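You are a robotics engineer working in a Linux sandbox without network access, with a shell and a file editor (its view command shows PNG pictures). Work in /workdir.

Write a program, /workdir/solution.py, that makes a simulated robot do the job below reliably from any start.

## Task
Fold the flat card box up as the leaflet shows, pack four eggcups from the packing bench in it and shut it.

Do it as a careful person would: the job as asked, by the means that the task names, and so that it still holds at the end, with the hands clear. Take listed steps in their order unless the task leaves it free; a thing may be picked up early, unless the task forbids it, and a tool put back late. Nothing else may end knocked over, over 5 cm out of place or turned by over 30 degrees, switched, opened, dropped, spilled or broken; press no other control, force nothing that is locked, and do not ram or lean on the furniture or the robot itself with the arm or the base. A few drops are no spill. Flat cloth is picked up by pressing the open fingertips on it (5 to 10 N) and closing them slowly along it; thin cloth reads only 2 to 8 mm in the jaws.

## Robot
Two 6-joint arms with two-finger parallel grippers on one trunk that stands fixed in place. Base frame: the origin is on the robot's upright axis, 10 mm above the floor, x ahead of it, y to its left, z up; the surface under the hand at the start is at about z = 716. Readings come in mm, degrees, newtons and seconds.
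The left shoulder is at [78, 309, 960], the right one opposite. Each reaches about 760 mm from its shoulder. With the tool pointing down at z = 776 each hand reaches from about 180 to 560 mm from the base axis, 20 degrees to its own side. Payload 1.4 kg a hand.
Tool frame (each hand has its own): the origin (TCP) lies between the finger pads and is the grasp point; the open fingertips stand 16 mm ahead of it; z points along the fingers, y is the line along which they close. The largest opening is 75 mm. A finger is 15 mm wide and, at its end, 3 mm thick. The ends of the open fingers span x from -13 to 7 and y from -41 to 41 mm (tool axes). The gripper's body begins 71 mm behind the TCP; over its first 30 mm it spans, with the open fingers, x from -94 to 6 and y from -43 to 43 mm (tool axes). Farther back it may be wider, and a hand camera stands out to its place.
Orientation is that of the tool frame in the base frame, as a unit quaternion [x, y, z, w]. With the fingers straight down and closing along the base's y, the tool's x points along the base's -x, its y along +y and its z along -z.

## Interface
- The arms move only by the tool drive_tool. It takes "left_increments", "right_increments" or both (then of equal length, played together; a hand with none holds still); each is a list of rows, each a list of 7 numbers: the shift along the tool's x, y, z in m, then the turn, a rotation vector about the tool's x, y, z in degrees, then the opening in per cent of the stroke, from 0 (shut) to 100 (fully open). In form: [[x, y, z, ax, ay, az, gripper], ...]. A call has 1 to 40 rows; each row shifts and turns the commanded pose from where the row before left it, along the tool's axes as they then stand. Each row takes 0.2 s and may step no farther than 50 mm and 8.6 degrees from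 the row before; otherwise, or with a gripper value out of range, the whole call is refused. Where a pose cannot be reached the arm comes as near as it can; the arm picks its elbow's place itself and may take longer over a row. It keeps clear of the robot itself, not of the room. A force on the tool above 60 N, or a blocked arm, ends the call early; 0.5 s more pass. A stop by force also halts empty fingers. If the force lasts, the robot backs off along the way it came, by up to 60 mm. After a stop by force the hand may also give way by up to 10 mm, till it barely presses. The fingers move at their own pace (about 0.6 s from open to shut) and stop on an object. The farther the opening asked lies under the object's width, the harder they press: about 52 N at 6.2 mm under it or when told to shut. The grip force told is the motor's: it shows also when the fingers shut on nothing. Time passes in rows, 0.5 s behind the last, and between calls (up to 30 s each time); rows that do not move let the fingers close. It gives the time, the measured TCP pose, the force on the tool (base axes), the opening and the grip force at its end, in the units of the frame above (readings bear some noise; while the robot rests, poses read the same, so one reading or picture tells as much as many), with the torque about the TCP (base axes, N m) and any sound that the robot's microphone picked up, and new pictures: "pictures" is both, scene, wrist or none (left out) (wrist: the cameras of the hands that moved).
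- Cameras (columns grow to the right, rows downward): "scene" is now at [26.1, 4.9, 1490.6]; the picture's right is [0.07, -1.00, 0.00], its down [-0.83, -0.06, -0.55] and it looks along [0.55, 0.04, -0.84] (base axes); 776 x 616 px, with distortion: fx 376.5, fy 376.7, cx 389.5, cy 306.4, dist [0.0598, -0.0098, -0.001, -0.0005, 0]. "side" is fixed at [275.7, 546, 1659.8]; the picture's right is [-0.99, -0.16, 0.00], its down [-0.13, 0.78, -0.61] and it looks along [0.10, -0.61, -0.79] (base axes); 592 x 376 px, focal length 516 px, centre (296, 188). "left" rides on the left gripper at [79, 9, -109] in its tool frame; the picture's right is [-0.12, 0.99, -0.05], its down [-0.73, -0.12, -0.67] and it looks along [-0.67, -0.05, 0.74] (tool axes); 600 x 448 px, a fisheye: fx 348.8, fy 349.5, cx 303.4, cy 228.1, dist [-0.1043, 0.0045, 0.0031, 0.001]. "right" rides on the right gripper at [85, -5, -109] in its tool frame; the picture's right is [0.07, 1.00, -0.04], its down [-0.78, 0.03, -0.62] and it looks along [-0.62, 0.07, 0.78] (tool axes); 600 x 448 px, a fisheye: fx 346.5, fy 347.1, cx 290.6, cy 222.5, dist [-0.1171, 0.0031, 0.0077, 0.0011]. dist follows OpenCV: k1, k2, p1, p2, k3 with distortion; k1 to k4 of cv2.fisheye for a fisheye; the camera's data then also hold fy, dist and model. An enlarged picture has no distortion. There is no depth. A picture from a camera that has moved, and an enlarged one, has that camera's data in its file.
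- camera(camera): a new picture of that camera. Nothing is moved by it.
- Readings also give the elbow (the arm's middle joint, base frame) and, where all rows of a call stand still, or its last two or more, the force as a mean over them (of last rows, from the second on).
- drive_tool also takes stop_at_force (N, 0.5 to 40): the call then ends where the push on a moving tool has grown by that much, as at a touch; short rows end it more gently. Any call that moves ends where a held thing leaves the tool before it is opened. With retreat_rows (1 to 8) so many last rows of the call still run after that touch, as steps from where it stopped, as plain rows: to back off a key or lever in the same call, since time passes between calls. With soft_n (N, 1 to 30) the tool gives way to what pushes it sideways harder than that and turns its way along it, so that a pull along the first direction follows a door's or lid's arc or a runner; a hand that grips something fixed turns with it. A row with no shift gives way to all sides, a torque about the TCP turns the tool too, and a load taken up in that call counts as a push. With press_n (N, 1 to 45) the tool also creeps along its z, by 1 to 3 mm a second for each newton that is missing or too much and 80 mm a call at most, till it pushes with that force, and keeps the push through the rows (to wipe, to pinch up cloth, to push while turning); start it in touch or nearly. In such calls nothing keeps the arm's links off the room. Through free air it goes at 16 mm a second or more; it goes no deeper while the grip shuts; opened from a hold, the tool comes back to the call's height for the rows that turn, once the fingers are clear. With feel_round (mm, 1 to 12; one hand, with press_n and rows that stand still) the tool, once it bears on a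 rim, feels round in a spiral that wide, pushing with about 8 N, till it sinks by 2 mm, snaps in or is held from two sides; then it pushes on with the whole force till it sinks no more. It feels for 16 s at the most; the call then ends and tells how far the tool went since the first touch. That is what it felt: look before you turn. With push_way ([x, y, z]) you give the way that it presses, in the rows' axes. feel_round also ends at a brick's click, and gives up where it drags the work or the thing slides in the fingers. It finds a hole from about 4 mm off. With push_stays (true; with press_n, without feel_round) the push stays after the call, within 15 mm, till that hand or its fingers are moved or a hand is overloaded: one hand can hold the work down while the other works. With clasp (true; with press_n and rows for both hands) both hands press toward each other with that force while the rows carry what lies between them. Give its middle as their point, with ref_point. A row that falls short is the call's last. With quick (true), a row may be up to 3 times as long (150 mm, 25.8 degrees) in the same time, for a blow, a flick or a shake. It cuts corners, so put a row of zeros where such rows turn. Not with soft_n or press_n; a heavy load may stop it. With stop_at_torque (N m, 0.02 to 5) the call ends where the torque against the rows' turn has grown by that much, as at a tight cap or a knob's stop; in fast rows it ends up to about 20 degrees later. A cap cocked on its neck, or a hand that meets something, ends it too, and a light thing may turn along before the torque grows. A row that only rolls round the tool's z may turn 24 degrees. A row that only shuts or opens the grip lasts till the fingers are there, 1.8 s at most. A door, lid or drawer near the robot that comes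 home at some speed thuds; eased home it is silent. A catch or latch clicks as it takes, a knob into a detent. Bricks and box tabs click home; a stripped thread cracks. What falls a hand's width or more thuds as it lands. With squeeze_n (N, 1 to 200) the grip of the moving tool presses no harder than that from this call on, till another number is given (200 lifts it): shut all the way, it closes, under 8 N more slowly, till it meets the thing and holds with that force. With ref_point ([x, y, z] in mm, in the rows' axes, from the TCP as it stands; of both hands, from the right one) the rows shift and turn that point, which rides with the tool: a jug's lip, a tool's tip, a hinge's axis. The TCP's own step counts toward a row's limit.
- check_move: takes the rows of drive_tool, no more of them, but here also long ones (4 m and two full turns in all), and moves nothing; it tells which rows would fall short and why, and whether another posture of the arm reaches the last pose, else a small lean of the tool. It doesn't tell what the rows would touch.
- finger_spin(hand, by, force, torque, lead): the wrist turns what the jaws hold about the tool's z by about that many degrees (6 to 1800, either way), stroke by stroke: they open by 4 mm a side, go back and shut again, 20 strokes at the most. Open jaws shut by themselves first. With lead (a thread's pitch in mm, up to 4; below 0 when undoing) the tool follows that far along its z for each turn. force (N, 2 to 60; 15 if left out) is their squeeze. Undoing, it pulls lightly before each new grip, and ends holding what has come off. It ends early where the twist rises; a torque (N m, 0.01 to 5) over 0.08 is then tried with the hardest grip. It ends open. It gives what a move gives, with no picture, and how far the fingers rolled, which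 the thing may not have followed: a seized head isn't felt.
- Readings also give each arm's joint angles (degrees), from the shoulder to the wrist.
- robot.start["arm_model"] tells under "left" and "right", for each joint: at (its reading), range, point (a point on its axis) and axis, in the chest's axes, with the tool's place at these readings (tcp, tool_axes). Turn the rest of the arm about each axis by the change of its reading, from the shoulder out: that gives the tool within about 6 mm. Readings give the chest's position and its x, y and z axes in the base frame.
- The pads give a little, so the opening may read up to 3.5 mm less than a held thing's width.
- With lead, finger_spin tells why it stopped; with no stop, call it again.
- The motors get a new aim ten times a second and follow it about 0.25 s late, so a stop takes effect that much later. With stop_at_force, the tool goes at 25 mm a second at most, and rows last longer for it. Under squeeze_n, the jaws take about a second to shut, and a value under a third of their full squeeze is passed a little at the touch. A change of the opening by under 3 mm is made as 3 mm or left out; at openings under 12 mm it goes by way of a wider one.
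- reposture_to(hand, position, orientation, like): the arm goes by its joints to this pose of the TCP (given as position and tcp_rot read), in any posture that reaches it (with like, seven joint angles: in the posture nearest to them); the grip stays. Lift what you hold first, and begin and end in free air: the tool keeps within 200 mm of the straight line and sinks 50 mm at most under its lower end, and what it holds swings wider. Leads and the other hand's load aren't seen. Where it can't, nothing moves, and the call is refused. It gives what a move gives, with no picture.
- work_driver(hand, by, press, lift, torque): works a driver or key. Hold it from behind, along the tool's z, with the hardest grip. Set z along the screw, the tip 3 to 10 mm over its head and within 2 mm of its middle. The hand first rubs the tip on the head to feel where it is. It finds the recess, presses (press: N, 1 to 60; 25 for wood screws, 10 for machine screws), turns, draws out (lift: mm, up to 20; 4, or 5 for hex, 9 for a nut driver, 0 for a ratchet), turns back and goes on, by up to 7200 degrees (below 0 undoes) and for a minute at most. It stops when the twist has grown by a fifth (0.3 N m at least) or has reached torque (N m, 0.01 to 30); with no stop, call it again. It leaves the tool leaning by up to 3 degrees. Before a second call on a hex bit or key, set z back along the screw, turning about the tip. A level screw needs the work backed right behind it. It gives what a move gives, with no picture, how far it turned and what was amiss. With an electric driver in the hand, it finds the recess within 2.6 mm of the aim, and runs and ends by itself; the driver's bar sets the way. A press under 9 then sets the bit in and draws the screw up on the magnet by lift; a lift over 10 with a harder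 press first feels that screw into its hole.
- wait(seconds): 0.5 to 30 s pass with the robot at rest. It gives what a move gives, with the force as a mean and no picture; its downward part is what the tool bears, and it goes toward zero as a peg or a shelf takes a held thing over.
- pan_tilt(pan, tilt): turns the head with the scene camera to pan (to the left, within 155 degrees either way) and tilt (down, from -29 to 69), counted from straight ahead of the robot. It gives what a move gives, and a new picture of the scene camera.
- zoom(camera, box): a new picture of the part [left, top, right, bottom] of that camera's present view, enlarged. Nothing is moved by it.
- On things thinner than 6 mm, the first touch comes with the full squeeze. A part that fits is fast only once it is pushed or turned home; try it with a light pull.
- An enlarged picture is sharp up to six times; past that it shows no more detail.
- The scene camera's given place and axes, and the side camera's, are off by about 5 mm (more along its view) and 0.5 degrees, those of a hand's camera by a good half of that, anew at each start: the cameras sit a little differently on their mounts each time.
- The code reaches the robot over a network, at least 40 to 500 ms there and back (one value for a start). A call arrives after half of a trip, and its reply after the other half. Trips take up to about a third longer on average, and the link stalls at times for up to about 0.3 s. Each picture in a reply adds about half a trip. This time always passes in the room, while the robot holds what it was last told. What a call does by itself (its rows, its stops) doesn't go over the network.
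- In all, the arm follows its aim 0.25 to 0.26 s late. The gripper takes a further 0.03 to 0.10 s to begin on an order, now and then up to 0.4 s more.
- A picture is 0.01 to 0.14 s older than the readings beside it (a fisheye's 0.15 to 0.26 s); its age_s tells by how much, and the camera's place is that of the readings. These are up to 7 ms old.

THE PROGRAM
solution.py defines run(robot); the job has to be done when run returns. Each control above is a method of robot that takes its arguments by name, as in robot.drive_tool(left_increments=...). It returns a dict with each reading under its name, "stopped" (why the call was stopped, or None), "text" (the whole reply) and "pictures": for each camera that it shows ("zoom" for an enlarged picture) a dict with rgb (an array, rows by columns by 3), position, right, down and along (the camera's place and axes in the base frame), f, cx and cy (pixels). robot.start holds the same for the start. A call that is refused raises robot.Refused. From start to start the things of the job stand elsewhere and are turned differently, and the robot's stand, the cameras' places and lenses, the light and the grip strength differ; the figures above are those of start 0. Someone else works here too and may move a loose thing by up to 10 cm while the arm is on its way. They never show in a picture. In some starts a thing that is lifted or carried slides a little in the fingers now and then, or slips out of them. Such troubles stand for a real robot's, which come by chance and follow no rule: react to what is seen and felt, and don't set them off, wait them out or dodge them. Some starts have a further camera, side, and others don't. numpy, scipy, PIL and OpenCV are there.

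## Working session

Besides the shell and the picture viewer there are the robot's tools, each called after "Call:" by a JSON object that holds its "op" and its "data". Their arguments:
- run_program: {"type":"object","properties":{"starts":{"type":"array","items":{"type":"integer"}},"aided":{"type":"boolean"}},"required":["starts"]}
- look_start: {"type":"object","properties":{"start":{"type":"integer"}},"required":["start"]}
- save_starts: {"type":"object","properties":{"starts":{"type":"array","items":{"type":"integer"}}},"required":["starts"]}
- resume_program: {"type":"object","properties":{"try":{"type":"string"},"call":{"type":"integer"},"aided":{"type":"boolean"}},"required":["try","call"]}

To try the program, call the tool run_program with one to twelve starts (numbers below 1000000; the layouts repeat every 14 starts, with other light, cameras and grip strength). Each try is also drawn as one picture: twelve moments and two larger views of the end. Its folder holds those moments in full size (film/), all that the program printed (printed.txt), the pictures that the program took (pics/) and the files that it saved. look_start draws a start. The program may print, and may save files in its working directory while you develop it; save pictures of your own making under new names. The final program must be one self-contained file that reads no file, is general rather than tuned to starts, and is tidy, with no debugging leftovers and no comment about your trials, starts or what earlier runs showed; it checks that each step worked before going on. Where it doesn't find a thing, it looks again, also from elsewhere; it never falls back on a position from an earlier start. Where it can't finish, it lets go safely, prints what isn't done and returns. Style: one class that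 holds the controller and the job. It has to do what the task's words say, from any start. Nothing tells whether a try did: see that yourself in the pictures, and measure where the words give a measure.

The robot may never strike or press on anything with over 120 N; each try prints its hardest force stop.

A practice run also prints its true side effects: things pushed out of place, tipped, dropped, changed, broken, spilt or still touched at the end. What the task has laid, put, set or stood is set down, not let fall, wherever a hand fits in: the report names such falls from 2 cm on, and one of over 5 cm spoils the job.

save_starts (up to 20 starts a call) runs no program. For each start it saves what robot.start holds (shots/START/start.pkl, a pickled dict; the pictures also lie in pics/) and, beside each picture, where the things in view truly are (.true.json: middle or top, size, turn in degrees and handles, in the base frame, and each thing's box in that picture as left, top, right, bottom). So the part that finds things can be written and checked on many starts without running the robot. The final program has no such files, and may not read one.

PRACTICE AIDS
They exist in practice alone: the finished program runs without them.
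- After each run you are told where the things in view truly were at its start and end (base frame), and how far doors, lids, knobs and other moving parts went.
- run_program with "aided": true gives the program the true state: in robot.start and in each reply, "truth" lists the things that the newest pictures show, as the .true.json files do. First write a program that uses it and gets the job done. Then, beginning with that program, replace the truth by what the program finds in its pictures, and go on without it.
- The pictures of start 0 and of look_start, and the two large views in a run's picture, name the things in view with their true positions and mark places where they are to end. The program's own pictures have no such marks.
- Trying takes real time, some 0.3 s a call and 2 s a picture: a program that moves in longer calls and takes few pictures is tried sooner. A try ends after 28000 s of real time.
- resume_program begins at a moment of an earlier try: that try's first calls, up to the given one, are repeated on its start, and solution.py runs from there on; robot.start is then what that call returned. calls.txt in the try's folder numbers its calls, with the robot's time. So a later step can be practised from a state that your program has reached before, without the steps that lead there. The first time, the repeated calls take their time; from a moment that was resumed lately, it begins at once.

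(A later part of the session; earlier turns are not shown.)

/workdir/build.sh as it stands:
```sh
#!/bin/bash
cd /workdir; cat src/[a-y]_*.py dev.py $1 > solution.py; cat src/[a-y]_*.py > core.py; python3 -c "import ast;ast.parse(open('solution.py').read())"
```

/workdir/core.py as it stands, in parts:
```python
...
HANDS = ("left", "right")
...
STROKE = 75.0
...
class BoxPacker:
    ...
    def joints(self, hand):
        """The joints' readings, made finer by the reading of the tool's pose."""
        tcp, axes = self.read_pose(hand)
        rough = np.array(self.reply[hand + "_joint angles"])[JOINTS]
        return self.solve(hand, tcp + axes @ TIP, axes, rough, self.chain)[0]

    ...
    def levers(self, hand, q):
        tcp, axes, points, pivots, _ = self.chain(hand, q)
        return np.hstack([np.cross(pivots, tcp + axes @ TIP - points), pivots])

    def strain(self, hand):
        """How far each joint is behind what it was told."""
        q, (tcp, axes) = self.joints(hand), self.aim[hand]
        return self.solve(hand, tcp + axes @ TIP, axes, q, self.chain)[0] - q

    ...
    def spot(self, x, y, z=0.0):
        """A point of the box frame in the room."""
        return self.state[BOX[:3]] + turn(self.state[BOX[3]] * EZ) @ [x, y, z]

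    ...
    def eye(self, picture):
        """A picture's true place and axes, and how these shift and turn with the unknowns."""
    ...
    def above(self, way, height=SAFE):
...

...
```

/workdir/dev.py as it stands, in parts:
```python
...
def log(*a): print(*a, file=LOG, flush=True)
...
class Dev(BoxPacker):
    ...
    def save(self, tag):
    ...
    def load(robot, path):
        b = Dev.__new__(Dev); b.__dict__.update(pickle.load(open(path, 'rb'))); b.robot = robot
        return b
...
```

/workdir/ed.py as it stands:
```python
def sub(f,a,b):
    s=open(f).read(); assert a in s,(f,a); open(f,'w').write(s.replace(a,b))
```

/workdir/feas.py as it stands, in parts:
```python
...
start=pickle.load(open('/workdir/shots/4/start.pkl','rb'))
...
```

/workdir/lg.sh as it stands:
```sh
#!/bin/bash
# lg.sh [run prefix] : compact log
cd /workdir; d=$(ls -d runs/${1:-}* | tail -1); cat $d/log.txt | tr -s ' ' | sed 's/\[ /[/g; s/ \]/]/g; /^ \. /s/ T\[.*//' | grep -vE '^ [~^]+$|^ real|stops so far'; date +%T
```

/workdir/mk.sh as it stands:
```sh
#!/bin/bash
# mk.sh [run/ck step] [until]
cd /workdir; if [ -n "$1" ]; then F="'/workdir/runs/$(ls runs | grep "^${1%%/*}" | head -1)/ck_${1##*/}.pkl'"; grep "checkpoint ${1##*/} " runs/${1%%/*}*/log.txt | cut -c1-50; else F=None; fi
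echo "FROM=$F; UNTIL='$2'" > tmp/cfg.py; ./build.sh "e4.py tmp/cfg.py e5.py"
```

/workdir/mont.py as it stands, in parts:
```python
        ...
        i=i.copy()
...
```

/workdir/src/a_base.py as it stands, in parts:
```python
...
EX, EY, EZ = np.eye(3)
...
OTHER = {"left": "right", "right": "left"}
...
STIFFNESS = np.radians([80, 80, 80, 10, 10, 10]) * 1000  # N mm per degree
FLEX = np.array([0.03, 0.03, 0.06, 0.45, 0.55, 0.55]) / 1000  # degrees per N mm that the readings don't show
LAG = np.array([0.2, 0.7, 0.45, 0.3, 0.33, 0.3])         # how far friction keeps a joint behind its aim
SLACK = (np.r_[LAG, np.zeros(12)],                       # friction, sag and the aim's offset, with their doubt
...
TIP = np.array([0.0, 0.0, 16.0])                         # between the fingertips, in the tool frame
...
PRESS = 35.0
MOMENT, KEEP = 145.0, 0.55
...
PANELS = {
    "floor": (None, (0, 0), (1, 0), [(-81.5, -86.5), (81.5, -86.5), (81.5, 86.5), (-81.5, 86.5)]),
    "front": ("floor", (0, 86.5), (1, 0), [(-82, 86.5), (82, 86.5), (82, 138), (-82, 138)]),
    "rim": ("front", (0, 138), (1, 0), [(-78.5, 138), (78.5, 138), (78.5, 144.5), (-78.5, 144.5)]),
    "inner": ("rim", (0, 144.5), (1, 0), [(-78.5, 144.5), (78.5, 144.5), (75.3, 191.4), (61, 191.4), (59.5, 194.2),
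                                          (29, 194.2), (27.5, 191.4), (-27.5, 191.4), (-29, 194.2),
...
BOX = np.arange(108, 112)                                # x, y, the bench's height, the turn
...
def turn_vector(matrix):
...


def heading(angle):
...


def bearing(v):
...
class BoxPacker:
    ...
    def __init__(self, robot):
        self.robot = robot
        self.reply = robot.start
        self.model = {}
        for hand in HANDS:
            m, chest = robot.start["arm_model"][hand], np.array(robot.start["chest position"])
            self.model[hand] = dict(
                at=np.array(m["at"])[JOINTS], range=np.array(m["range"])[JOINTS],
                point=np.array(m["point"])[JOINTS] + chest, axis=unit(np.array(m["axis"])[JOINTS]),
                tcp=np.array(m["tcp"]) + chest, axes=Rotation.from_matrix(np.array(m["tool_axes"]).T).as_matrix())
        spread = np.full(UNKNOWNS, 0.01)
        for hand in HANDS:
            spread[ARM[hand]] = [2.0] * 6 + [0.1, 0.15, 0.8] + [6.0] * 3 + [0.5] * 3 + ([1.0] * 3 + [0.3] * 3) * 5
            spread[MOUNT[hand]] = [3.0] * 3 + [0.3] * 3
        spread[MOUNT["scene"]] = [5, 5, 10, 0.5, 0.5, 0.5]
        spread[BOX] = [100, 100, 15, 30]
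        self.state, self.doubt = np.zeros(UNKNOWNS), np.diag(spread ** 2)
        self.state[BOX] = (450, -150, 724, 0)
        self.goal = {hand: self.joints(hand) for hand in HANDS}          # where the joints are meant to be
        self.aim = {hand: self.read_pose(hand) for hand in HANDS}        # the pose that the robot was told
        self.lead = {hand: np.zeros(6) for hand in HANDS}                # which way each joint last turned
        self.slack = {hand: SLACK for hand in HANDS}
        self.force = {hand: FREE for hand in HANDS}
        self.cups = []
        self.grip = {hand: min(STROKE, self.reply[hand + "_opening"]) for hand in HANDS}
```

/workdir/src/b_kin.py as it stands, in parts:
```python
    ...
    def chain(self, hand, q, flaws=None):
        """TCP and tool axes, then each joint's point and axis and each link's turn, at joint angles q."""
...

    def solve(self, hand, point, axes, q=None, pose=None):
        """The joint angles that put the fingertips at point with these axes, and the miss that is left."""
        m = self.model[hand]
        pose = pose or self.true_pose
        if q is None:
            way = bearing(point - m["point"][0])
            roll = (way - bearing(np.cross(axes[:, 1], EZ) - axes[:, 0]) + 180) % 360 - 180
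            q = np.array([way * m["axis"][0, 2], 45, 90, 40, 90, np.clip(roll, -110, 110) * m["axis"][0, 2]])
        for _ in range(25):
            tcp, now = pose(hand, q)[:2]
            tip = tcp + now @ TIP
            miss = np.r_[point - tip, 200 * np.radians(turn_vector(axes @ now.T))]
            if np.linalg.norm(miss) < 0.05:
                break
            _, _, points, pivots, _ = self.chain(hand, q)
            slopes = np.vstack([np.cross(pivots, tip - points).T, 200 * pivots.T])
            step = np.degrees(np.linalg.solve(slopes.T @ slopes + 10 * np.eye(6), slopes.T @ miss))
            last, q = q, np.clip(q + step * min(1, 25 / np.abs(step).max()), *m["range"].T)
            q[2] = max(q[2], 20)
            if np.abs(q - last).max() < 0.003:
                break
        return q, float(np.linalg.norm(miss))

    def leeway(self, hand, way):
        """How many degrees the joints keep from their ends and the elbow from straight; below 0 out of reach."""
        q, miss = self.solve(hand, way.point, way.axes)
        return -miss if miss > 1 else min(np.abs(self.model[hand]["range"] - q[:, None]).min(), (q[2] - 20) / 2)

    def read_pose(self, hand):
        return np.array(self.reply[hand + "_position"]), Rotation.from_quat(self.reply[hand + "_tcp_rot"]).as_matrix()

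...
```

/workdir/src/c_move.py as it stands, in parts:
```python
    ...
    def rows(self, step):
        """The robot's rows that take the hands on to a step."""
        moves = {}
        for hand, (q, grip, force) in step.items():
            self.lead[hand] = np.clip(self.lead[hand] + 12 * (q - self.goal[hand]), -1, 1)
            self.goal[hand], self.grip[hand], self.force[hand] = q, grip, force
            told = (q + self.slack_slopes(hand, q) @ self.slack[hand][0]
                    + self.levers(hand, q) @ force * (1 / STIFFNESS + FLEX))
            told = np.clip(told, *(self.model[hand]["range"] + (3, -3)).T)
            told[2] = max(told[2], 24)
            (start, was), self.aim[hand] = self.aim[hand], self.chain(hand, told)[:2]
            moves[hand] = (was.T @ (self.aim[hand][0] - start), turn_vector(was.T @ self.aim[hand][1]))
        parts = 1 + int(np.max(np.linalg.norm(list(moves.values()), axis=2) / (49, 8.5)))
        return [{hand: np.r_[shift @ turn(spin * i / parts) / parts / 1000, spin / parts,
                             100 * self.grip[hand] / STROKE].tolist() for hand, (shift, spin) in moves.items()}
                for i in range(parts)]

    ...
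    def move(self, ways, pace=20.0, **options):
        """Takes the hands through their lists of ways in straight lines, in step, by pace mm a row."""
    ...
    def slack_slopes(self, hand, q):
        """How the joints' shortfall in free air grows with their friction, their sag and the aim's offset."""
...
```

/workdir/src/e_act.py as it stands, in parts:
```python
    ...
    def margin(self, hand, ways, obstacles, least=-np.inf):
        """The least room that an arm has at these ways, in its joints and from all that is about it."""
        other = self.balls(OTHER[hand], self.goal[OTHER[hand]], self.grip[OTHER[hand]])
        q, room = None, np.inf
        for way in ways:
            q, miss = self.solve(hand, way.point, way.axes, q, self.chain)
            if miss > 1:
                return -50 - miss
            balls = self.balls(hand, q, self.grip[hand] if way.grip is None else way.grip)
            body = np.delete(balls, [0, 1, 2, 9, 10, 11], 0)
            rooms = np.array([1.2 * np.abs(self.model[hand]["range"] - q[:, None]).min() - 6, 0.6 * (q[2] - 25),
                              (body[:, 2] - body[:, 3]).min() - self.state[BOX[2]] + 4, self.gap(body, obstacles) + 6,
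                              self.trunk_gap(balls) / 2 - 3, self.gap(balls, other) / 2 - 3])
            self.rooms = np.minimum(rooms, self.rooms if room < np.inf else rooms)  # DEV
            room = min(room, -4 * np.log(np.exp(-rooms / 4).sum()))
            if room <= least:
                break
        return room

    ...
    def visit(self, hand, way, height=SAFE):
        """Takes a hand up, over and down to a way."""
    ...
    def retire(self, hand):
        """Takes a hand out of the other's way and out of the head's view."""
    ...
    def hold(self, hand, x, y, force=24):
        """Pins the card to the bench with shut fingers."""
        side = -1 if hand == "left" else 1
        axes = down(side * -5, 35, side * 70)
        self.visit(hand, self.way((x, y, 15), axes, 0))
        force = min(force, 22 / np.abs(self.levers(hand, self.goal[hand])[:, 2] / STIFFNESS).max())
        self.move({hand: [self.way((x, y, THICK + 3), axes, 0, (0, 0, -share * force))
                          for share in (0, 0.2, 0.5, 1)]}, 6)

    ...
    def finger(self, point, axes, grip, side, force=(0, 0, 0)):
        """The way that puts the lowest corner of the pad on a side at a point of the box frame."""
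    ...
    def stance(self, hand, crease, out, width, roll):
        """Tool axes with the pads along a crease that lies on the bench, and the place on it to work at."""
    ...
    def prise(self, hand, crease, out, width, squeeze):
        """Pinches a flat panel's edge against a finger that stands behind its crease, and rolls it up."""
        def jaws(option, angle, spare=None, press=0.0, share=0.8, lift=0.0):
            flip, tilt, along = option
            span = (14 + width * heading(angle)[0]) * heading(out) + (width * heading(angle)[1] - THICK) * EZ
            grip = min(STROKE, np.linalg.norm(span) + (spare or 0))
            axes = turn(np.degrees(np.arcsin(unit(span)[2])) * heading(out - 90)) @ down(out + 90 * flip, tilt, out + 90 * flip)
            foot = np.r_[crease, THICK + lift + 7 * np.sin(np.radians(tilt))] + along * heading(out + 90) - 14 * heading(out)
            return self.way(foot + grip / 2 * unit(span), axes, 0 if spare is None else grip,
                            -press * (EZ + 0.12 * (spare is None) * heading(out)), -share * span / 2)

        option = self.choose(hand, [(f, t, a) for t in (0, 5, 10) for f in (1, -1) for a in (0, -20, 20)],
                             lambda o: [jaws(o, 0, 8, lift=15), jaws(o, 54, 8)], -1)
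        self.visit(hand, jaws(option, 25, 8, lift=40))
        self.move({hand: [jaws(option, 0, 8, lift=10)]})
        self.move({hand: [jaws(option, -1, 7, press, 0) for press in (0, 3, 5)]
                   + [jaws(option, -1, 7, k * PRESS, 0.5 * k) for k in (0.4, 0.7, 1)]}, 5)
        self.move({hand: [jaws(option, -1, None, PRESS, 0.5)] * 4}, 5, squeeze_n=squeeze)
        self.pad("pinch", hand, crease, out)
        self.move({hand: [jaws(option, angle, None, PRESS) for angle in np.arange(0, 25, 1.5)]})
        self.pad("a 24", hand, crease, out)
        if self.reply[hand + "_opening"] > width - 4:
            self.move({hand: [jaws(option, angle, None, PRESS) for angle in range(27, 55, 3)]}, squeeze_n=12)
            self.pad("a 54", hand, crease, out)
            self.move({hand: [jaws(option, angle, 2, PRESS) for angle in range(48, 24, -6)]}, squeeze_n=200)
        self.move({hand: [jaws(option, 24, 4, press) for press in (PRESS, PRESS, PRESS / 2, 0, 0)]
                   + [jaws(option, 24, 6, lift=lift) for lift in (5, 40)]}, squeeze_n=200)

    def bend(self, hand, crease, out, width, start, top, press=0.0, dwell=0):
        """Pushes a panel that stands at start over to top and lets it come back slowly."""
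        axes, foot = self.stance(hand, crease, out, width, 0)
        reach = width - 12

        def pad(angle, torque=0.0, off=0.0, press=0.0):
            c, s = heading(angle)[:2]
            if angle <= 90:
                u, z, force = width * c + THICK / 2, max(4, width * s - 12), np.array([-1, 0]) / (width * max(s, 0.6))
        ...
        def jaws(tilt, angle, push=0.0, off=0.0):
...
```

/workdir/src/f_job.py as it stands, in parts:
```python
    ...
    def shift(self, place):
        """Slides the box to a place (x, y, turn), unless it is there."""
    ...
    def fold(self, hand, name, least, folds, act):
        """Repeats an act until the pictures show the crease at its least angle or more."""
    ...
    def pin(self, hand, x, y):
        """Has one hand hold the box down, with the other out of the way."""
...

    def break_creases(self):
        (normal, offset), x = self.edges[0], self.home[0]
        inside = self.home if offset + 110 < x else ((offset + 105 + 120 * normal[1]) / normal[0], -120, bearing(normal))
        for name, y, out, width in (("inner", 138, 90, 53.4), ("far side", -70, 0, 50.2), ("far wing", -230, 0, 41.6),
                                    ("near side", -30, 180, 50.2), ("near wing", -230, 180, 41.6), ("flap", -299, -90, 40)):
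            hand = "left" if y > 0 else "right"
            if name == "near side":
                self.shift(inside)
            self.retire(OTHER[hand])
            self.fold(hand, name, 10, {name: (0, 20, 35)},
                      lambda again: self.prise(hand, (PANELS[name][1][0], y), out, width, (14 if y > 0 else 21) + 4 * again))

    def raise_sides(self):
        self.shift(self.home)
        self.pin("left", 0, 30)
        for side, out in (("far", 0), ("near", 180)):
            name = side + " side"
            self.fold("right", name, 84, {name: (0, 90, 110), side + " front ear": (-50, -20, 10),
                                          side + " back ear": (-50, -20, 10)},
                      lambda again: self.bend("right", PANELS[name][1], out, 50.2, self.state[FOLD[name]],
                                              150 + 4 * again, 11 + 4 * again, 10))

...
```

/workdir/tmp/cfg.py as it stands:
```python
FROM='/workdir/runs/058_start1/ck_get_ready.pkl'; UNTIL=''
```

```bash
cd /workdir && cat > tmp/ed1.py <<'E'
from ed import sub
sub('src/c_move.py','''            told = (q + self.slack_slopes(hand, q) @ self.slack[hand][0]
                    + self.levers(hand, q) @ force * (1 / STIFFNESS + FLEX))
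''','''            torques = self.levers(hand, q) @ force
            torques /= max(1, np.abs(torques / STIFFNESS).max() / GIVE)
            told = q + self.slack_slopes(hand, q) @ self.slack[hand][0] + torques * (1 / STIFFNESS + FLEX)
''')
sub('src/a_base.py','''LAG = np''','''GIVE = 23.0                                              # the most that a joint is told to give way
LAG = np''')
sub('src/e_act.py','''        force = min(force, 22 / np.abs(self.levers(hand, self.goal[hand])[:, 2] / STIFFNESS).max())
''','')
sub('src/e_act.py','''[jaws(option, angle, None, PRESS) for angle in range(27, 55, 3)]''','''[jaws(option, angle, None, max(24, 60 - angle)) for angle in range(27, 55, 3)]''')
sub('src/e_act.py','''[jaws(option, angle, 2, PRESS) for angle in range(48, 24, -6)]''','''[jaws(option, angle, 2, 24) for angle in range(48, 24, -6)]''')
sub('src/e_act.py','''for press in (PRESS, PRESS, PRESS / 2, 0, 0)]''','''for press in (24, 24, 12, 0, 0)]''')
sub('src/e_act.py','''    def bend(self, hand''','''    def lift(self, hand, crease, out, width):
        """Lifts a flat panel that stands out over the bench's edge from below."""
        def pad(angle, share=0.0, off=0.0):
            c, s = heading(angle)[:2]
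            return self.finger(foot + (width * c + off) * heading(out) + width * s * EZ + 11 * axes[:, 2], axes, 60,
                               heading(out), share * MOMENT / width * (c * EZ - (s + 0.5 * c) * heading(out)))

        axes, foot = self.stance(hand, crease, out, width, 35)
        self.visit(hand, pad(0, off=18))
        self.move({hand: [pad(angle, min(1, angle / 15)) for angle in range(0, 61, 5)]}, 8)
        self.pad("lifted", hand, crease, out)
        self.move({hand: [pad(angle, (angle - 30) / 30) for angle in range(54, 29, -6)] + [pad(30, off=20)]}, 8)

    def bend(self, hand''')
s=open('src/f_job.py').read()
a=s.index('    def break_creases'); b=s.index('    def raise_sides')
s=s[:a]+'''    def inset(self, x, y):
        """How far a point of the box frame lies within the bench's near edge."""
        normal, offset = self.edges[0]
        return self.spot(x, y) @ normal - offset

    def break_creases(self):
        for name, y, out, width in (("inner", 138, 90, 53.4), ("far side", -70, 0, 50.2), ("far wing", -230, 0, 41.6),
                                    ("flap", -299, -90, 40), ("near side", -30, 180, 50.2), ("near wing", -230, 180, 41.6)):
            hand = "left" if y > 0 else "right"
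            crease = (PANELS[name][1][0] or np.clip(45 - self.inset(0, y), 0, 40), y)

            def act(again):
                if abs(self.state[BOX[0]] - self.home[0]) > 18:
                    self.shift(self.home)
                if self.inset(*crease) < 14:
                    self.pin("left", 10, 30)
                    self.lift(hand, crease, out, width)
                else:
                    self.retire(OTHER[hand])
                    self.prise(hand, crease, out, width, (14 if y > 0 else 21) + 4 * again)

            self.fold(hand, name, 10, {name: (0, 20, 40)}, act)

'''+s[b:]
open('src/f_job.py','w').write(s)
E
PYTHONPATH=. python3 tmp/ed1.py && ./mk.sh 058_start1/get_ready && (E=319 python3 feas.py 398,-5,0 380,-5,-3 & E=200 python3 feas.py 398,-5,0 416,-5,3 ; wait)
```

```text
== checkpoint get_ready call 155 t 277.0 T[391 -12
398.0 -5.0 0.0 prise:1j prise:D20 prise:D20 prise:D20 prise:D23
398.0 -5.0 0.0 prise:1j prise:D20 prise:D20 stance:1t lift:G53/T-1 lift:G47/T4 stance:-2j
416.0 -5.0 3.0 prise:-0j prise:D21 prise:D18 prise:D25 prise:D19 prise:D21 prise:-5j prise:D22 prise:D23 prise:D17
380.0 -5.0 -3.0 prise:D20 prise:D19 stance:-5t lift:G20/T-13 lift:G11/T-10 lift:G20/T-3 view:G26/T-3 stance:-7t lift:G99/T-12 lift:G99/T-8 lift:G99/T5 view:G99/T5
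```

```bash
cd /workdir && cat > tmp/ed1.py <<'E'
from ed import sub
sub('src/e_act.py','''11 * axes[:, 2], axes, 60,
                               heading(out), share * MOMENT / width * (c * EZ - (s + 0.5 * c) * heading(out)))''','''11 * axes[:, 2], axes, STROKE,
                               heading(out), share * MOMENT / width / (c + s) * (EZ - heading(out)))''')
sub('src/e_act.py','''out, width, 35)
        self.visit(hand, pad(0, off=18))''','''out, width, 22)
        self.visit(hand, pad(0, off=13))''')
sub('src/f_job.py','> 18:','> 12:')
E
PYTHONPATH=. python3 tmp/ed1.py && ./mk.sh 058_start1/get_ready && (E=319 python3 feas.py 398,-5,0 386,-5,-3 & E=330 python3 feas.py 386,-5,3 410,-5,3 ; wait)
```

```text
== checkpoint get_ready call 155 t 277.0 T[391 -12
398.0 -5.0 0.0 prise:1j prise:D20 prise:D20
386.0 -5.0 3.0 prise:D21 prise:D21
410.0 -5.0 3.0 prise:1j prise:D21 prise:-0e FAIL break_creases right FAIL raise_sides right FAIL tuck_ears right FAIL fold_front right FAIL fold_back right FAIL fold_lid right FAIL shut_lid right
386.0 -5.0 -3.0 prise:D20 prise:D19
```

```bash
cd /workdir && cat > tmp/ed1.py <<'E'
from ed import sub
s=open('src/b_kin.py').read()
a=s.index('    def solve('); b=s.index('    def read_pose')
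s=s[:a]+'''    def solve(self, hand, point, axes, q=None, pose=None):
        """The joint angles that put the fingertips at point, with these axes as near as may be, and the miss."""
        m = self.model[hand]
        low, high = (m["range"] + (0 if pose else (4, -4))).T
        if q is None:
            way = bearing(point - m["point"][0])
            roll = (way - bearing(np.cross(axes[:, 1], EZ) - axes[:, 0]) + 180) % 360 - 180
            q = np.array([way * m["axis"][0, 2], 45, 90, 40, 90, np.clip(roll, -110, 110) * m["axis"][0, 2]])
        for _ in range(25):
            tcp, now = (pose or self.true_pose)(hand, q)[:2]
            tip = tcp + now @ TIP
            miss = np.r_[point - tip, 30 * np.radians(turn_vector(axes @ now.T))]
            if np.linalg.norm(miss) < 0.02:
                break
            _, _, points, pivots, _ = self.chain(hand, q)
            slopes = np.vstack([np.cross(pivots, tip - points).T, 30 * pivots.T])
            for _ in range(3):
                step = np.degrees(np.linalg.solve(slopes.T @ slopes + np.eye(6), slopes.T @ miss))
                stuck = np.where(step < 0, q <= low, q >= high) & (step != 0)
                if not stuck.any():
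                    break
                slopes[:, stuck] = 0
            last, q = q, np.clip(q + step / max(1, np.abs(step).max() / 25), low, high)
            if np.abs(q - last).max() < 0.003:
                break
        return q, float(np.linalg.norm(miss))

'''+s[b:]
open('src/b_kin.py','w').write(s)
sub('src/a_base.py','''.T).as_matrix())
        spread''','''.T).as_matrix())
            self.model[hand]["range"][2, 0] = 20                         # the elbow stays bent
        spread''')
sub('src/c_move.py','''            told[2] = max(told[2], 24)
''','')
sub('src/e_act.py','''            if miss > 1:
                return -50 - miss
''','''            if miss > 0.2:
                return -20 - miss
''')
sub('src/e_act.py','''[1.2 * np.abs(self.model[hand]["range"] - q[:, None]).min() - 6, 0.6 * (q[2] - 25),''','''[1.2 * np.abs(self.model[hand]["range"] - q[:, None]).min() - 6, 0.6 * (q[2] - 24),''')
E
PYTHONPATH=. python3 tmp/ed1.py && grep -n leeway src/*.py dev.py; python3 -c "
import pickle;s=pickle.load(open('shots/4/start.pkl','rb'));print(s['arm_model']['right']['range'])"; ./mk.sh 058_start1/get_ready && (E=319 python3 feas.py 398,-5,0 386,-5,-3 & E=330 python3 feas.py 425,-5,3 410,-5,3 ; wait)
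```

```text
[[-148.0, 173.0], [-88.0, 118.0], [0.0, 0.0], [2.0, 175.0], [-88.0, 88.0], [2.0, 178.0], [-118.0, 118.0]]
== checkpoint get_ready call 155 t 277.0 T[391 -12
425.0 -5.0 3.0 prise:2j prise:D19 prise:D18 prise:D25 prise:D19 prise:D21
398.0 -5.0 0.0 prise:1j prise:D20 prise:D20
410.0 -5.0 3.0 prise:1j prise:D21 prise:D18 prise:D25 prise:D19 prise:D21
386.0 -5.0 -3.0 prise:D20 prise:D19
```

```bash
cd /workdir && cat > tmp/ed1.py <<'E'
from ed import sub
sub('src/e_act.py','return -20 - miss','return -10 - 15 * miss')
E
PYTHONPATH=. python3 tmp/ed1.py
cat > e5.py <<'E'
STEPS=('get_ready','break_creases','raise_sides','tuck_ears','fold_front','fold_back','fold_lid','pack','shut_lid')
def checkpoint(robot):
    import glob
    def far(f):
        r=pickle.load(open(f,'rb'))['reply']
        return abs(r['t']-robot.start['t'])/5+sum(np.abs(np.subtract(r[h+'_position'],robot.start[h+'_position'])).sum() for h in HANDS)
    return min((f for f in sorted(glob.glob('/workdir/runs/*/ck_*.pkl'))[::-1] if f.split('ck_')[1][:-4] in STEPS),key=far)
def main(robot):
    t=time.time(); FROM=checkpoint(robot) if robot.start['t']>5 else None
    b=Dev.load(robot,FROM) if FROM else Dev(robot); S=STEPS[STEPS.index(FROM.split('ck_')[1][:-4])+1:] if FROM else STEPS
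    if FROM: log('from',FROM[14:])
    for s in S:
        getattr(b,s)(); b.save(s)
        if s=='get_ready': log('   edges',[(round(bearing(n)),round(d)) for n,d in b.edges],'home',b.home)
        if s==UNTIL: break
E
cat > mk.sh <<'E'
#!/bin/bash
# mk.sh [until] ; resumed runs pick their checkpoint by themselves
cd /workdir; echo "UNTIL='$1'" > tmp/cfg.py; ./build.sh "e4.py tmp/cfg.py e5.py"
E
./mk.sh; python3 feas.py 398,-5,0
```

```text
398.0 -5.0 0.0 prise:1j prise:D20 prise:D20 prise:D20 prise:D23
```

Call:
{"op": "resume_program", "data": {"try": "058_start1", "call": 155, "aided": true}}

```text
start 1: the program ran to its end; ended at 502 s after 104 calls; force stops 0; side effects: cup box is still touched; picture: runs/062_start1/film.png
truly, at the start (base frame, mm): flat card box middle [502.0, -292.0, 727.0], turned 178.0 degrees; eggcup middle [479.0, 212.0, 742.0], turned 57.0 degrees; flat card box inside top [502.0, -293.0, 729.0], turned 178.0 degrees; eggcup middle [606.0, 88.0, 742.0], turned -120.0 degrees; eggcup middle [367.0, 42.0, 742.0], turned 15.0 degrees; eggcup middle [595.0, -27.0, 742.0], turned 171.0 degrees; flat card box right front ear middle [399.0, -175.0, 727.0], turned to -0.0 degrees (shut 90.0, open 0.0); flat card box right side middle [395.0, -288.0, 727.0], turned to -0.0 degrees (shut 90.0, open 0.0); flat card box front wall middle [506.0, -179.0, 727.0], turned to -0.0 degrees (shut 90.0, open 0.0); flat card box wall top middle [507.0, -151.0, 727.0], turned to -0.0 degrees (shut 90.0, open 0.0); flat card box inner wall middle [508.0, -122.0, 727.0], turned to -0.0 degrees (shut 90.0, open 0.0); flat card box right back ear middle [391.0, -399.0, 727.0], turned to 0.0 degrees (shut 90.0, open 0.0);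 paperweight middle [333.0, 810.0, 772.0], turned 12.0 degrees; flat card box back wall middle [498.0, -404.0, 727.0], turned to -0.0 degrees (shut 90.0, open 0.0); folded green t-shirt middle [283.0, 816.0, 755.0]; flat card box left front ear middle [613.0, -183.0, 727.0], turned to -0.0 degrees (shut 90.0, open 0.0)
truly, at the end (base frame, mm): flat card box middle [394.0, -20.0, 727.0], turned 180.0 degrees; eggcup middle [590.0, 294.0, 742.0], turned -159.0 degrees; flat card box inside top [394.0, -22.0, 729.0], turned 180.0 degrees; eggcup middle [593.0, 213.0, 742.0], turned 43.0 degrees; eggcup middle [634.0, 354.0, 742.0], turned 61.0 degrees; eggcup middle [606.0, 88.0, 742.0], turned -120.0 degrees; flat card box front wall middle [395.0, 92.0, 727.0], turned to 0.2 degrees (shut 90.0, open 0.0); flat card box wall top middle [395.0, 121.0, 727.0], turned to 0.4 degrees (shut 90.0, open 0.0); flat card box left side middle [501.0, -21.0, 733.0], turned to 13.4 degrees (shut 90.0, open 0.0); flat card box right side middle [287.0, -19.0, 727.0], turned to -0.1 degrees (shut 90.0, open 0.0); flat card box left front ear middle [501.0, 92.0, 733.0], turned to 0.0 degrees (shut 90.0, open 0.0); flat card box inner wall middle [395.0, 149.0, 735.0], turned to 16.1 degrees (shut 90.0, open 0.0); flat card box right front ear middle [288.0, 93.0, 727.0], turned to 0.0 degrees (shut 90.0, open 0.0); flat card box back wall middle [393.0, -132.0, 727.0], turned to 0.0 degrees (shut 90.0, open 0.0); flat card box right back ear middle [286.0, -131.0, 727.0], turned to 0.2 degrees (shut 90.0, open 0.0); flat card box left back ear middle [500.0, -132.0, 733.0], turned to 0.0 degrees (shut 90.0, open 0.0)
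truly, parts that move: flat card box right front ear turns from 90 (shut) to 0 (open) degrees: -0 at the start, -0 to -0 on the way, 0 at the end; flat card box right side turns from 90 (shut) to 0 (open) degrees: -0 at the start, -0.1 to -0 on the way, -0.1 at the end; flat card box front wall turns from 90 (shut) to 0 (open) degrees: -0 at the start, -0.1 to 0.3 on the way, 0.2 at the end; flat card box wall top turns from 90 (shut) to 0 (open) degrees: -0 at the start, -0 to 11.7 on the way, 0.4 at the end; flat card box inner wall turns from 90 (shut) to 0 (open) degrees: -0 at the start, -0 to 42.8 on the way, 16.1 at the end; flat card box right back ear turns from 90 (shut) to 0 (open) degrees: 0 at the start, 0 to 0.2 on the way, 0.2 at the end; flat card box back wall turns from 90 (shut) to 0 (open) degrees: -0 at the start, -0.1 to -0 on the way, 0 at the end; flat card box left front ear turns from 90 (shut) to 0 (open) degrees: -0 at the start, -0 to -0 on the way, 0 at the end
```

```bash
cd /workdir && ./lg.sh | cut -c1-200
```

```text
from 058_start1/ck_get_ready.pkl
 choose prise left (-1, 0, 0) room -1 joint-0
 . 161 pinch u 55.1 v 7 z -0.5 Fu -3.8 Fv -0.4 Fz -34.0 g 66.1 13
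 . 162 a 24 u 50.5 v 5 z 21.6 Fu -4.4 Fv -0.4 Fz -35.1 g 64.4 11
 . 163 a 54 u 36.7 v 4 z 42.3 Fu -4.9 Fv -0.7 Fz -23.2 g 49.5 11
167 LOOK s289/291 l242/265 [396.9 -14.2 -0.8] err [5.7 3. -0.1] inner=16(16) 
 . 176 pinch u 48.8 v -1 z -2.4 Fu -5.1 Fv 0.0 Fz -33.7 g 67.0 19
 . 177 a 24 u 45.5 v -3 z 19.5 Fu -5.7 Fv 0.2 Fz -33.6 g 65.2 19
 . 178 a 54 u 11.7 v -2 z 27.0 Fu -2.5 Fv -0.5 Fz -24.1 g 31.9 0
182 LOOK s249/253 r197/198 [398.4 -13.7 -0.8] err [5.6 3.3 -0.1] FS=14(13) 
 . 189 pinch u 41.4 v -1 z -1.4 Fu -4.9 Fv 0.5 Fz -33.6 g 53.6 18
 . 190 a 24 u 39.2 v -1 z 16.2 Fu -5.9 Fv 0.5 Fz -34.0 g 52.2 20
 . 191 a 54 u -10.1 v -3 z 2.6 Fu -6.6 Fv 0.3 Fz -19.0 g 0.0 0
195 LOOK s322/326 r220/241 [399.6 -14.3 -0.7] err [5.9 3.3 -0.4] FW=12(10) 
 . 202 pinch u 40.8 v -4 z -1.5 Fu -4.1 Fv 0.3 Fz -32.3 g 51.8 18
 . 203 a 24 u 40.2 v -2 z 15.6 Fu -5.3 Fv 0.4 Fz -33.5 g 50.8 19
 . 204 a 54 u 30.4 v 0 z 35.7 Fu -5.1 Fv 0.3 Fz -23.4 g 44.1 6
208 LOOK s337/341 r244/252 [399.3 -15.8 -0.7] err [5. 3. 0.3] flap=17(20) 
212 LOOK s336/341 [399.4 -15.6 -0.7] err [5.4 3.4 0.3] 
216 LOOK s256/259 [399.4 -15.6 -0.7] err [5.6 3.4 -0.1] 
 . 220 lifted u 1.8 v 7 z 45.6 Fu -0.5 Fv -0.1 Fz -0.3 g 75.1 0
223 LOOK s171/173 r152/157 [399.4 -15.8 -0.7] err [5.6 3.2 -0.] NS=2(-0) 
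229 LOOK s336/341 [399.4 -15.9 -0.7] err [5.4 3.1 0.3] 
233 LOOK s256/258 [399.5 -16. -0.7] err [5.7 3.2 -0.] 
 . 237 lifted u 2.3 v 7 z 43.8 Fu 0.6 Fv 0.7 Fz 1.9 g 75.1 0
240 LOOK s167/171 r154/157 [399.4 -16.4 -0.5] err [5.6 3. -0.] NS=2(-0) 
246 LOOK s337/341 [399.6 -16.5 -0.6] err [5.6 3.5 0.4] 
250 LOOK s254/257 [399.5 -16.5 -0.6] err [5.7 3.3 0.1] 
 . 254 lifted u 0.2 v 7 z 43.2 Fu 2.2 Fv 1.5 Fz 5.3 g 75.1 0
257 LOOK s167/169 r156/158 [399.8 -16.8 -0.5] err [5.6 3.2 0.2] NS=1(-0) 
Traceback (most recent call last):
 File "solution.py", line 1483, in run
 try: main(robot)
 File "solution.py", line 1524, in main
 getattr(b,s)(); b.save(s)
 File "solution.py", line 1336, in break_creases
 self.fold(hand, name, 10, {name: (0, 20, 40)}, act)
 File "solution.py", line 1299, in fold
 raise RuntimeError(f"the {name} does not stay folded")
RuntimeError: the near side does not stay folded

22:24:12
```

```bash
cd /workdir && ls runs/062_start1/*.jpg | tail -22 | tr '\n' ' '; cat show.sh; sed -n 214,222p runs/062_start1/calls.txt | cut -c1-250
```

```text
runs/062_start1/p168_scene.jpg runs/062_start1/p169_left.jpg runs/062_start1/p183_scene.jpg runs/062_start1/p184_right.jpg runs/062_start1/p196_scene.jpg runs/062_start1/p197_right.jpg runs/062_start1/p209_scene.jpg runs/062_start1/p210_right.jpg runs/062_start1/p213_scene.jpg runs/062_start1/p217_scene.jpg runs/062_start1/p224_scene.jpg runs/062_start1/p225_right.jpg runs/062_start1/p230_scene.jpg runs/062_start1/p234_scene.jpg runs/062_start1/p241_scene.jpg runs/062_start1/p242_right.jpg runs/062_start1/p247_scene.jpg runs/062_start1/p251_scene.jpg runs/062_start1/p258_scene.jpg runs/062_start1/p259_right.jpg #!/bin/bash
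# show.sh [cols] [scale] [glob]: log of the last run + montage of its pictures
cd /workdir; d=$(ls -d runs/* | tail -1); cat $d/log.txt; python3 mont.py tmp/a.png ${1:-3} ${2:-0.7} $(ls $d/p${3:-*}.jpg)
214 394.1 s drive_tool
215 395.7 s drive_tool
216 397.5 s drive_tool
217 397.6 s zoom
218 404.4 s drive_tool
219 406.0 s drive_tool
220 409.4 s drive_tool
221 411.6 s drive_tool
222 413.6 s drive_tool
```

View /workdir/runs/062_start1/p213_scene.jpg

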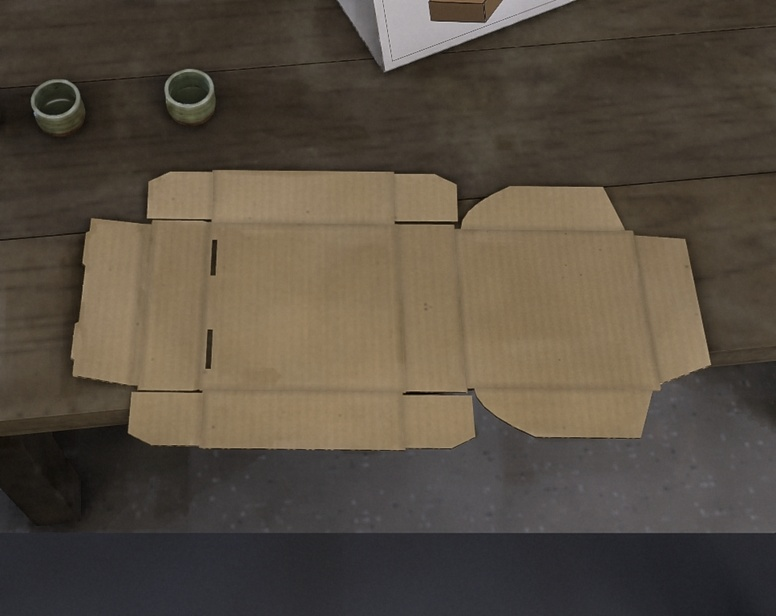

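```bash
cd /workdir && python3 - <<'E'
from ed import sub
sub('dev.py','''b.__dict__.update(pickle.load(open(path, 'rb'))); b.robot = robot''','''d = pickle.load(open(path, 'rb')); b.__dict__.update(d[-1] if isinstance(d, tuple) else d); b.robot = robot''')
E
cat > e6.py <<'E'
def main(robot):
    b=self=Dev.load(robot,'/workdir/runs/062_start1/p217.pkl'); hand,crease,out,width='right',(-81.5,-30),180,50.2
    def pad(angle, share=0.0, off=0.0):
        c, s = heading(angle)[:2]
        return self.finger(foot + (width * c + off) * heading(out) + width * s * EZ + 11 * axes[:, 2], axes, STROKE,
                           heading(out), share * MOMENT / width / (c + s) * (EZ - heading(out)))
    axes, foot = self.stance(hand, crease, out, width, 22); log(axes*100,foot)
    b.watch=('near side',); b.tags=('a',)
    self.visit(hand, self.above(pad(0, off=13))); self.pad("above", hand, crease, out); log(b.strain(hand),b.joints(hand))
    self.move({hand:[pad(0, off=13)]}); self.pad("a down", hand, crease, out); log(b.strain(hand),b.joints(hand))
    for A in ((0,),(5,),(10,),(15,),(20,25,30)):
        self.move({hand: [pad(angle, min(1, angle / 15)) for angle in A]}, 8)
        self.pad("a %d"%A[-1], hand, crease, out)
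E
./build.sh "e4.py e6.py"
```

```text
(no output)
```

Call:
{"op": "resume_program", "data": {"try": "062_start1", "call": 217, "aided": true}}

```text
start 1: the program ran to its end; ended at 412 s after 14 calls; force stops 0; side effects: cup box is still touched; picture: runs/063_start1/film.png
truly, at the start (base frame, mm): flat card box middle [502.0, -292.0, 727.0], turned 178.0 degrees; eggcup middle [479.0, 212.0, 742.0], turned 57.0 degrees; flat card box inside top [502.0, -293.0, 729.0], turned 178.0 degrees; eggcup middle [606.0, 88.0, 742.0], turned -120.0 degrees; eggcup middle [367.0, 42.0, 742.0], turned 15.0 degrees; eggcup middle [595.0, -27.0, 742.0], turned 171.0 degrees; flat card box right front ear middle [399.0, -175.0, 727.0], turned to -0.0 degrees (shut 90.0, open 0.0); flat card box right side middle [395.0, -288.0, 727.0], turned to -0.0 degrees (shut 90.0, open 0.0); flat card box front wall middle [506.0, -179.0, 727.0], turned to -0.0 degrees (shut 90.0, open 0.0); flat card box wall top middle [507.0, -151.0, 727.0], turned to -0.0 degrees (shut 90.0, open 0.0); flat card box inner wall middle [508.0, -122.0, 727.0], turned to -0.0 degrees (shut 90.0, open 0.0); flat card box right back ear middle [391.0, -399.0, 727.0], turned to 0.0 degrees (shut 90.0, open 0.0); paperweight middle [333.0, 810.0, 772.0], turned 12.0 degrees; flat card box back wall middle [498.0, -404.0, 727.0], turned to -0.0 degrees (shut 90.0, open 0.0); folded green t-shirt middle [283.0, 816.0, 755.0]; flat card box left front ear middle [613.0, -183.0, 727.0], turned to -0.0 degrees (shut 90.0, open 0.0)
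truly, at the end (base frame, mm): flat card box middle [394.0, -19.0, 727.0], turned 179.0 degrees; eggcup middle [590.0, 294.0, 742.0], turned -159.0 degrees; flat card box inside top [394.0, -21.0, 729.0], turned 179.0 degrees; eggcup middle [593.0, 213.0, 742.0], turned 43.0 degrees; eggcup middle [634.0, 354.0, 742.0], turned 61.0 degrees; eggcup middle [606.0, 88.0, 742.0], turned -120.0 degrees; flat card box right side middle [287.0, -18.0, 727.0], turned to -0.1 degrees (shut 90.0, open 0.0); flat card box front wall middle [395.0, 93.0, 727.0], turned to 0.2 degrees (shut 90.0, open 0.0); flat card box right back ear middle [286.0, -130.0, 727.0], turned to 0.2 degrees (shut 90.0, open 0.0); flat card box wall top middle [395.0, 122.0, 727.0], turned to 0.4 degrees (shut 90.0, open 0.0); flat card box left side middle [500.0, -20.0, 733.0], turned to 13.4 degrees (shut 90.0, open 0.0); flat card box back wall middle [393.0, -131.0, 727.0], turned to 0.0 degrees (shut 90.0, open 0.0); flat card box left front ear middle [501.0, 92.0, 733.0], turned to 0.0 degrees (shut 90.0, open 0.0); flat card box inner wall middle [396.0, 150.0, 735.0], turned to 16.1 degrees (shut 90.0, open 0.0); flat card box right front ear middle [288.0, 95.0, 727.0], turned to 0.0 degrees (shut 90.0, open 0.0); flat card box left back ear middle [499.0, -132.0, 733.0], turned to 0.0 degrees (shut 90.0, open 0.0)
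truly, parts that move: flat card box right front ear turns from 90 (shut) to 0 (open) degrees: -0 at the start, -0 to -0 on the way, 0 at the end; flat card box right side turns from 90 (shut) to 0 (open) degrees: -0 at the start, -0.1 to 9.7 on the way, -0.1 at the end; flat card box front wall turns from 90 (shut) to 0 (open) degrees: -0 at the start, -0.1 to 0.3 on the way, 0.2 at the end; flat card box wall top turns from 90 (shut) to 0 (open) degrees: -0 at the start, -0 to 11.7 on the way, 0.4 at the end; flat card box inner wall turns from 90 (shut) to 0 (open) degrees: -0 at the start, -0 to 42.8 on the way, 16.1 at the end; flat card box right back ear turns from 90 (shut) to 0 (open) degrees: 0 at the start, 0 to 0.2 on the way, 0.2 at the end; flat card box back wall turns from 90 (shut) to 0 (open) degrees: -0 at the start, -0.1 to -0 on the way, 0 at the end; flat card box left front ear turns from 90 (shut) to 0 (open) degrees: -0 at the start, -0 to -0 on the way, 0 at the end
```

```bash
cd /workdir && ./show.sh 3 0.6
```

```text
[[ 12.8 -92.7  35.2]
 [-94.    0.   34.2]
 [-31.7 -37.5 -87.1]] [-81.5 -50.    0. ]
    . 219 above u 59.7 v 16 z 76.8 Fu -0.7 Fv -0.3 Fz -1.3 g 75.1 0 T[394 -19 727 -1 t0] NS=0.0
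[ 0.3  0.4  0.2 -0.8  0.6 -0. ] [ 51.9   6.6 138.1   8.7  90.5 -44.3]
    . 221 a down u 60.9 v 19 z -11.0 Fu 0.3 Fv 0.1 Fz 0.9 g 75.1 0 T[394 -19 727 -1 t0] NS=0.0
[ 0.2  0.8 -0.2 -0.4  0.3  0.3] [ 52.2  25.6 143.6 -15.   90.9 -44.1]
    . 223 a 0 u 46.9 v 18 z -11.4 Fu 1.3 Fv 0.8 Fz 3.6 g 75.1 0 T[394 -19 727 -1 t0] NS=0.0
    . 225 a 5 u 45.8 v 18 z -5.6 Fu -0.3 Fv 0.1 Fz 2.4 g 75.1 0 T[394 -19 727 -1 t0] NS=3.6
    . 227 a 10 u 46.6 v 18 z -2.1 Fu -1.4 Fv 0.1 Fz 3.2 g 75.1 0 T[394 -19 727 -1 t0] NS=6.2
    . 229 a 15 u 46.5 v 18 z 0.8 Fu -1.9 Fv 0.2 Fz 3.7 g 75.1 0 T[394 -19 727 -1 t0] NS=9.7
    . 231 a 30 u 31.8 v 11 z 18.6 Fu -1.3 Fv 0.1 Fz 1.9 g 75.1 0 T[394 -19 727 -1 t0] NS=-0.1
```

View /workdir/tmp/a.png

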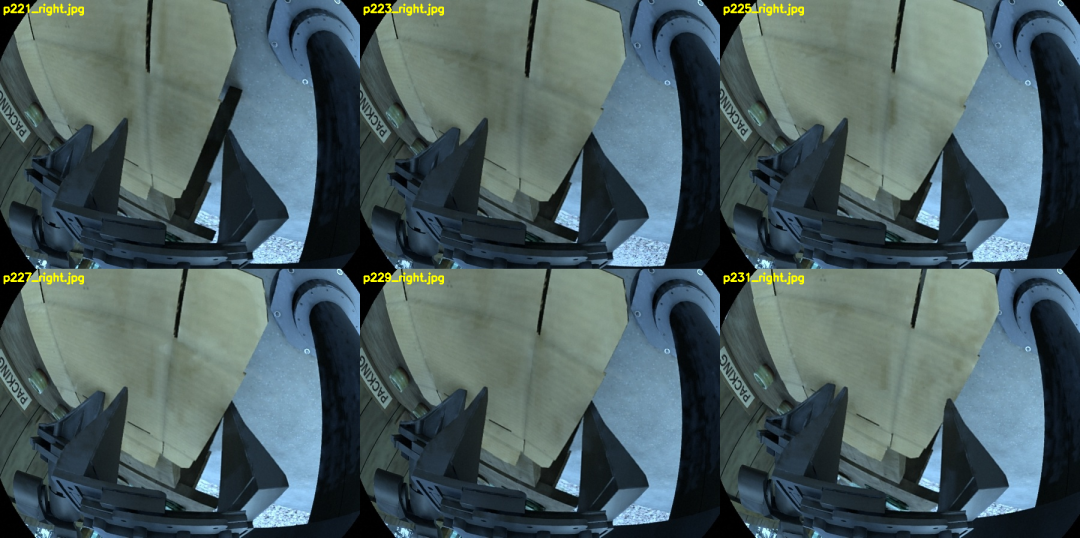

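```bash
cd /workdir && cat > tmp/ed1.py <<'E'
from ed import sub
s=open('src/e_act.py').read()
a=s.index('        self.move({hand: [jaws(option, angle, None, PRESS) for angle in np.arange(0, 25'); b=s.index('    def bend(')
s=s[:a]+'''        self.move({hand: [jaws(option, angle, None, min(PRESS, 51 - 0.6 * angle))
                          for angle in (*np.arange(0, 24, 1.5), *range(24, 43, 2), *[42] * 8)]})
        self.pad("a 42", hand, crease, out)
        self.move({hand: [jaws(option, angle, 2, 24) for angle in (40, 36, 30, 24)]
                   + [jaws(option, 20, 4, press) for press in (24, 12, 0, 0)]
                   + [jaws(option, 20, 6, lift=lift) for lift in (5, 40)]}, squeeze_n=200)

    def lift(self, hand, crease, out, width):
        """Lifts a flat panel that stands out over the bench's edge from below."""
        def pad(angle, share=0.0, push=0.0, off=0.0):
            c, s = heading(angle)[:2]
            along, across = c * heading(out) + s * EZ, c * EZ - s * heading(out)
            return self.finger(foot + width * along + off * heading(out) + 15 * axes[:, 2], axes, STROKE,
                               heading(out), share * MOMENT / width * across - push * along)

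        axes, foot = self.stance(hand, crease, out, width, 22)
        self.visit(hand, pad(0, off=15))
        self.move({hand: [pad(0, 0, push) for push in (0, 3)]
                   + [pad(angle, min(1, angle / 15), np.interp(angle, (20, 50), (6.5, 0))) for angle in range(0, 56, 5)]}, 8)
        self.pad("lifted", hand, crease, out)
        self.move({hand: [pad(angle, angle / 25 - 1) for angle in range(50, 24, -5)] + [pad(25, off=20)]}, 8)

'''+s[b:]
s=s.replace('jaws(o, 54, 8)','jaws(o, 42, 8)')
open('src/e_act.py','w').write(s)
sub('src/f_job.py','self.fold(hand, name, 10,','self.fold(hand, name, 9,')
sub('src/f_job.py','(14 if y > 0 else 21)','(17 if y > 0 else 21)')
E
PYTHONPATH=. python3 tmp/ed1.py && ./mk.sh && E=319 python3 feas.py 398,-5,0 386,-5,-3
```

```text
398.0 -5.0 0.0 prise:D17
386.0 -5.0 -3.0
```

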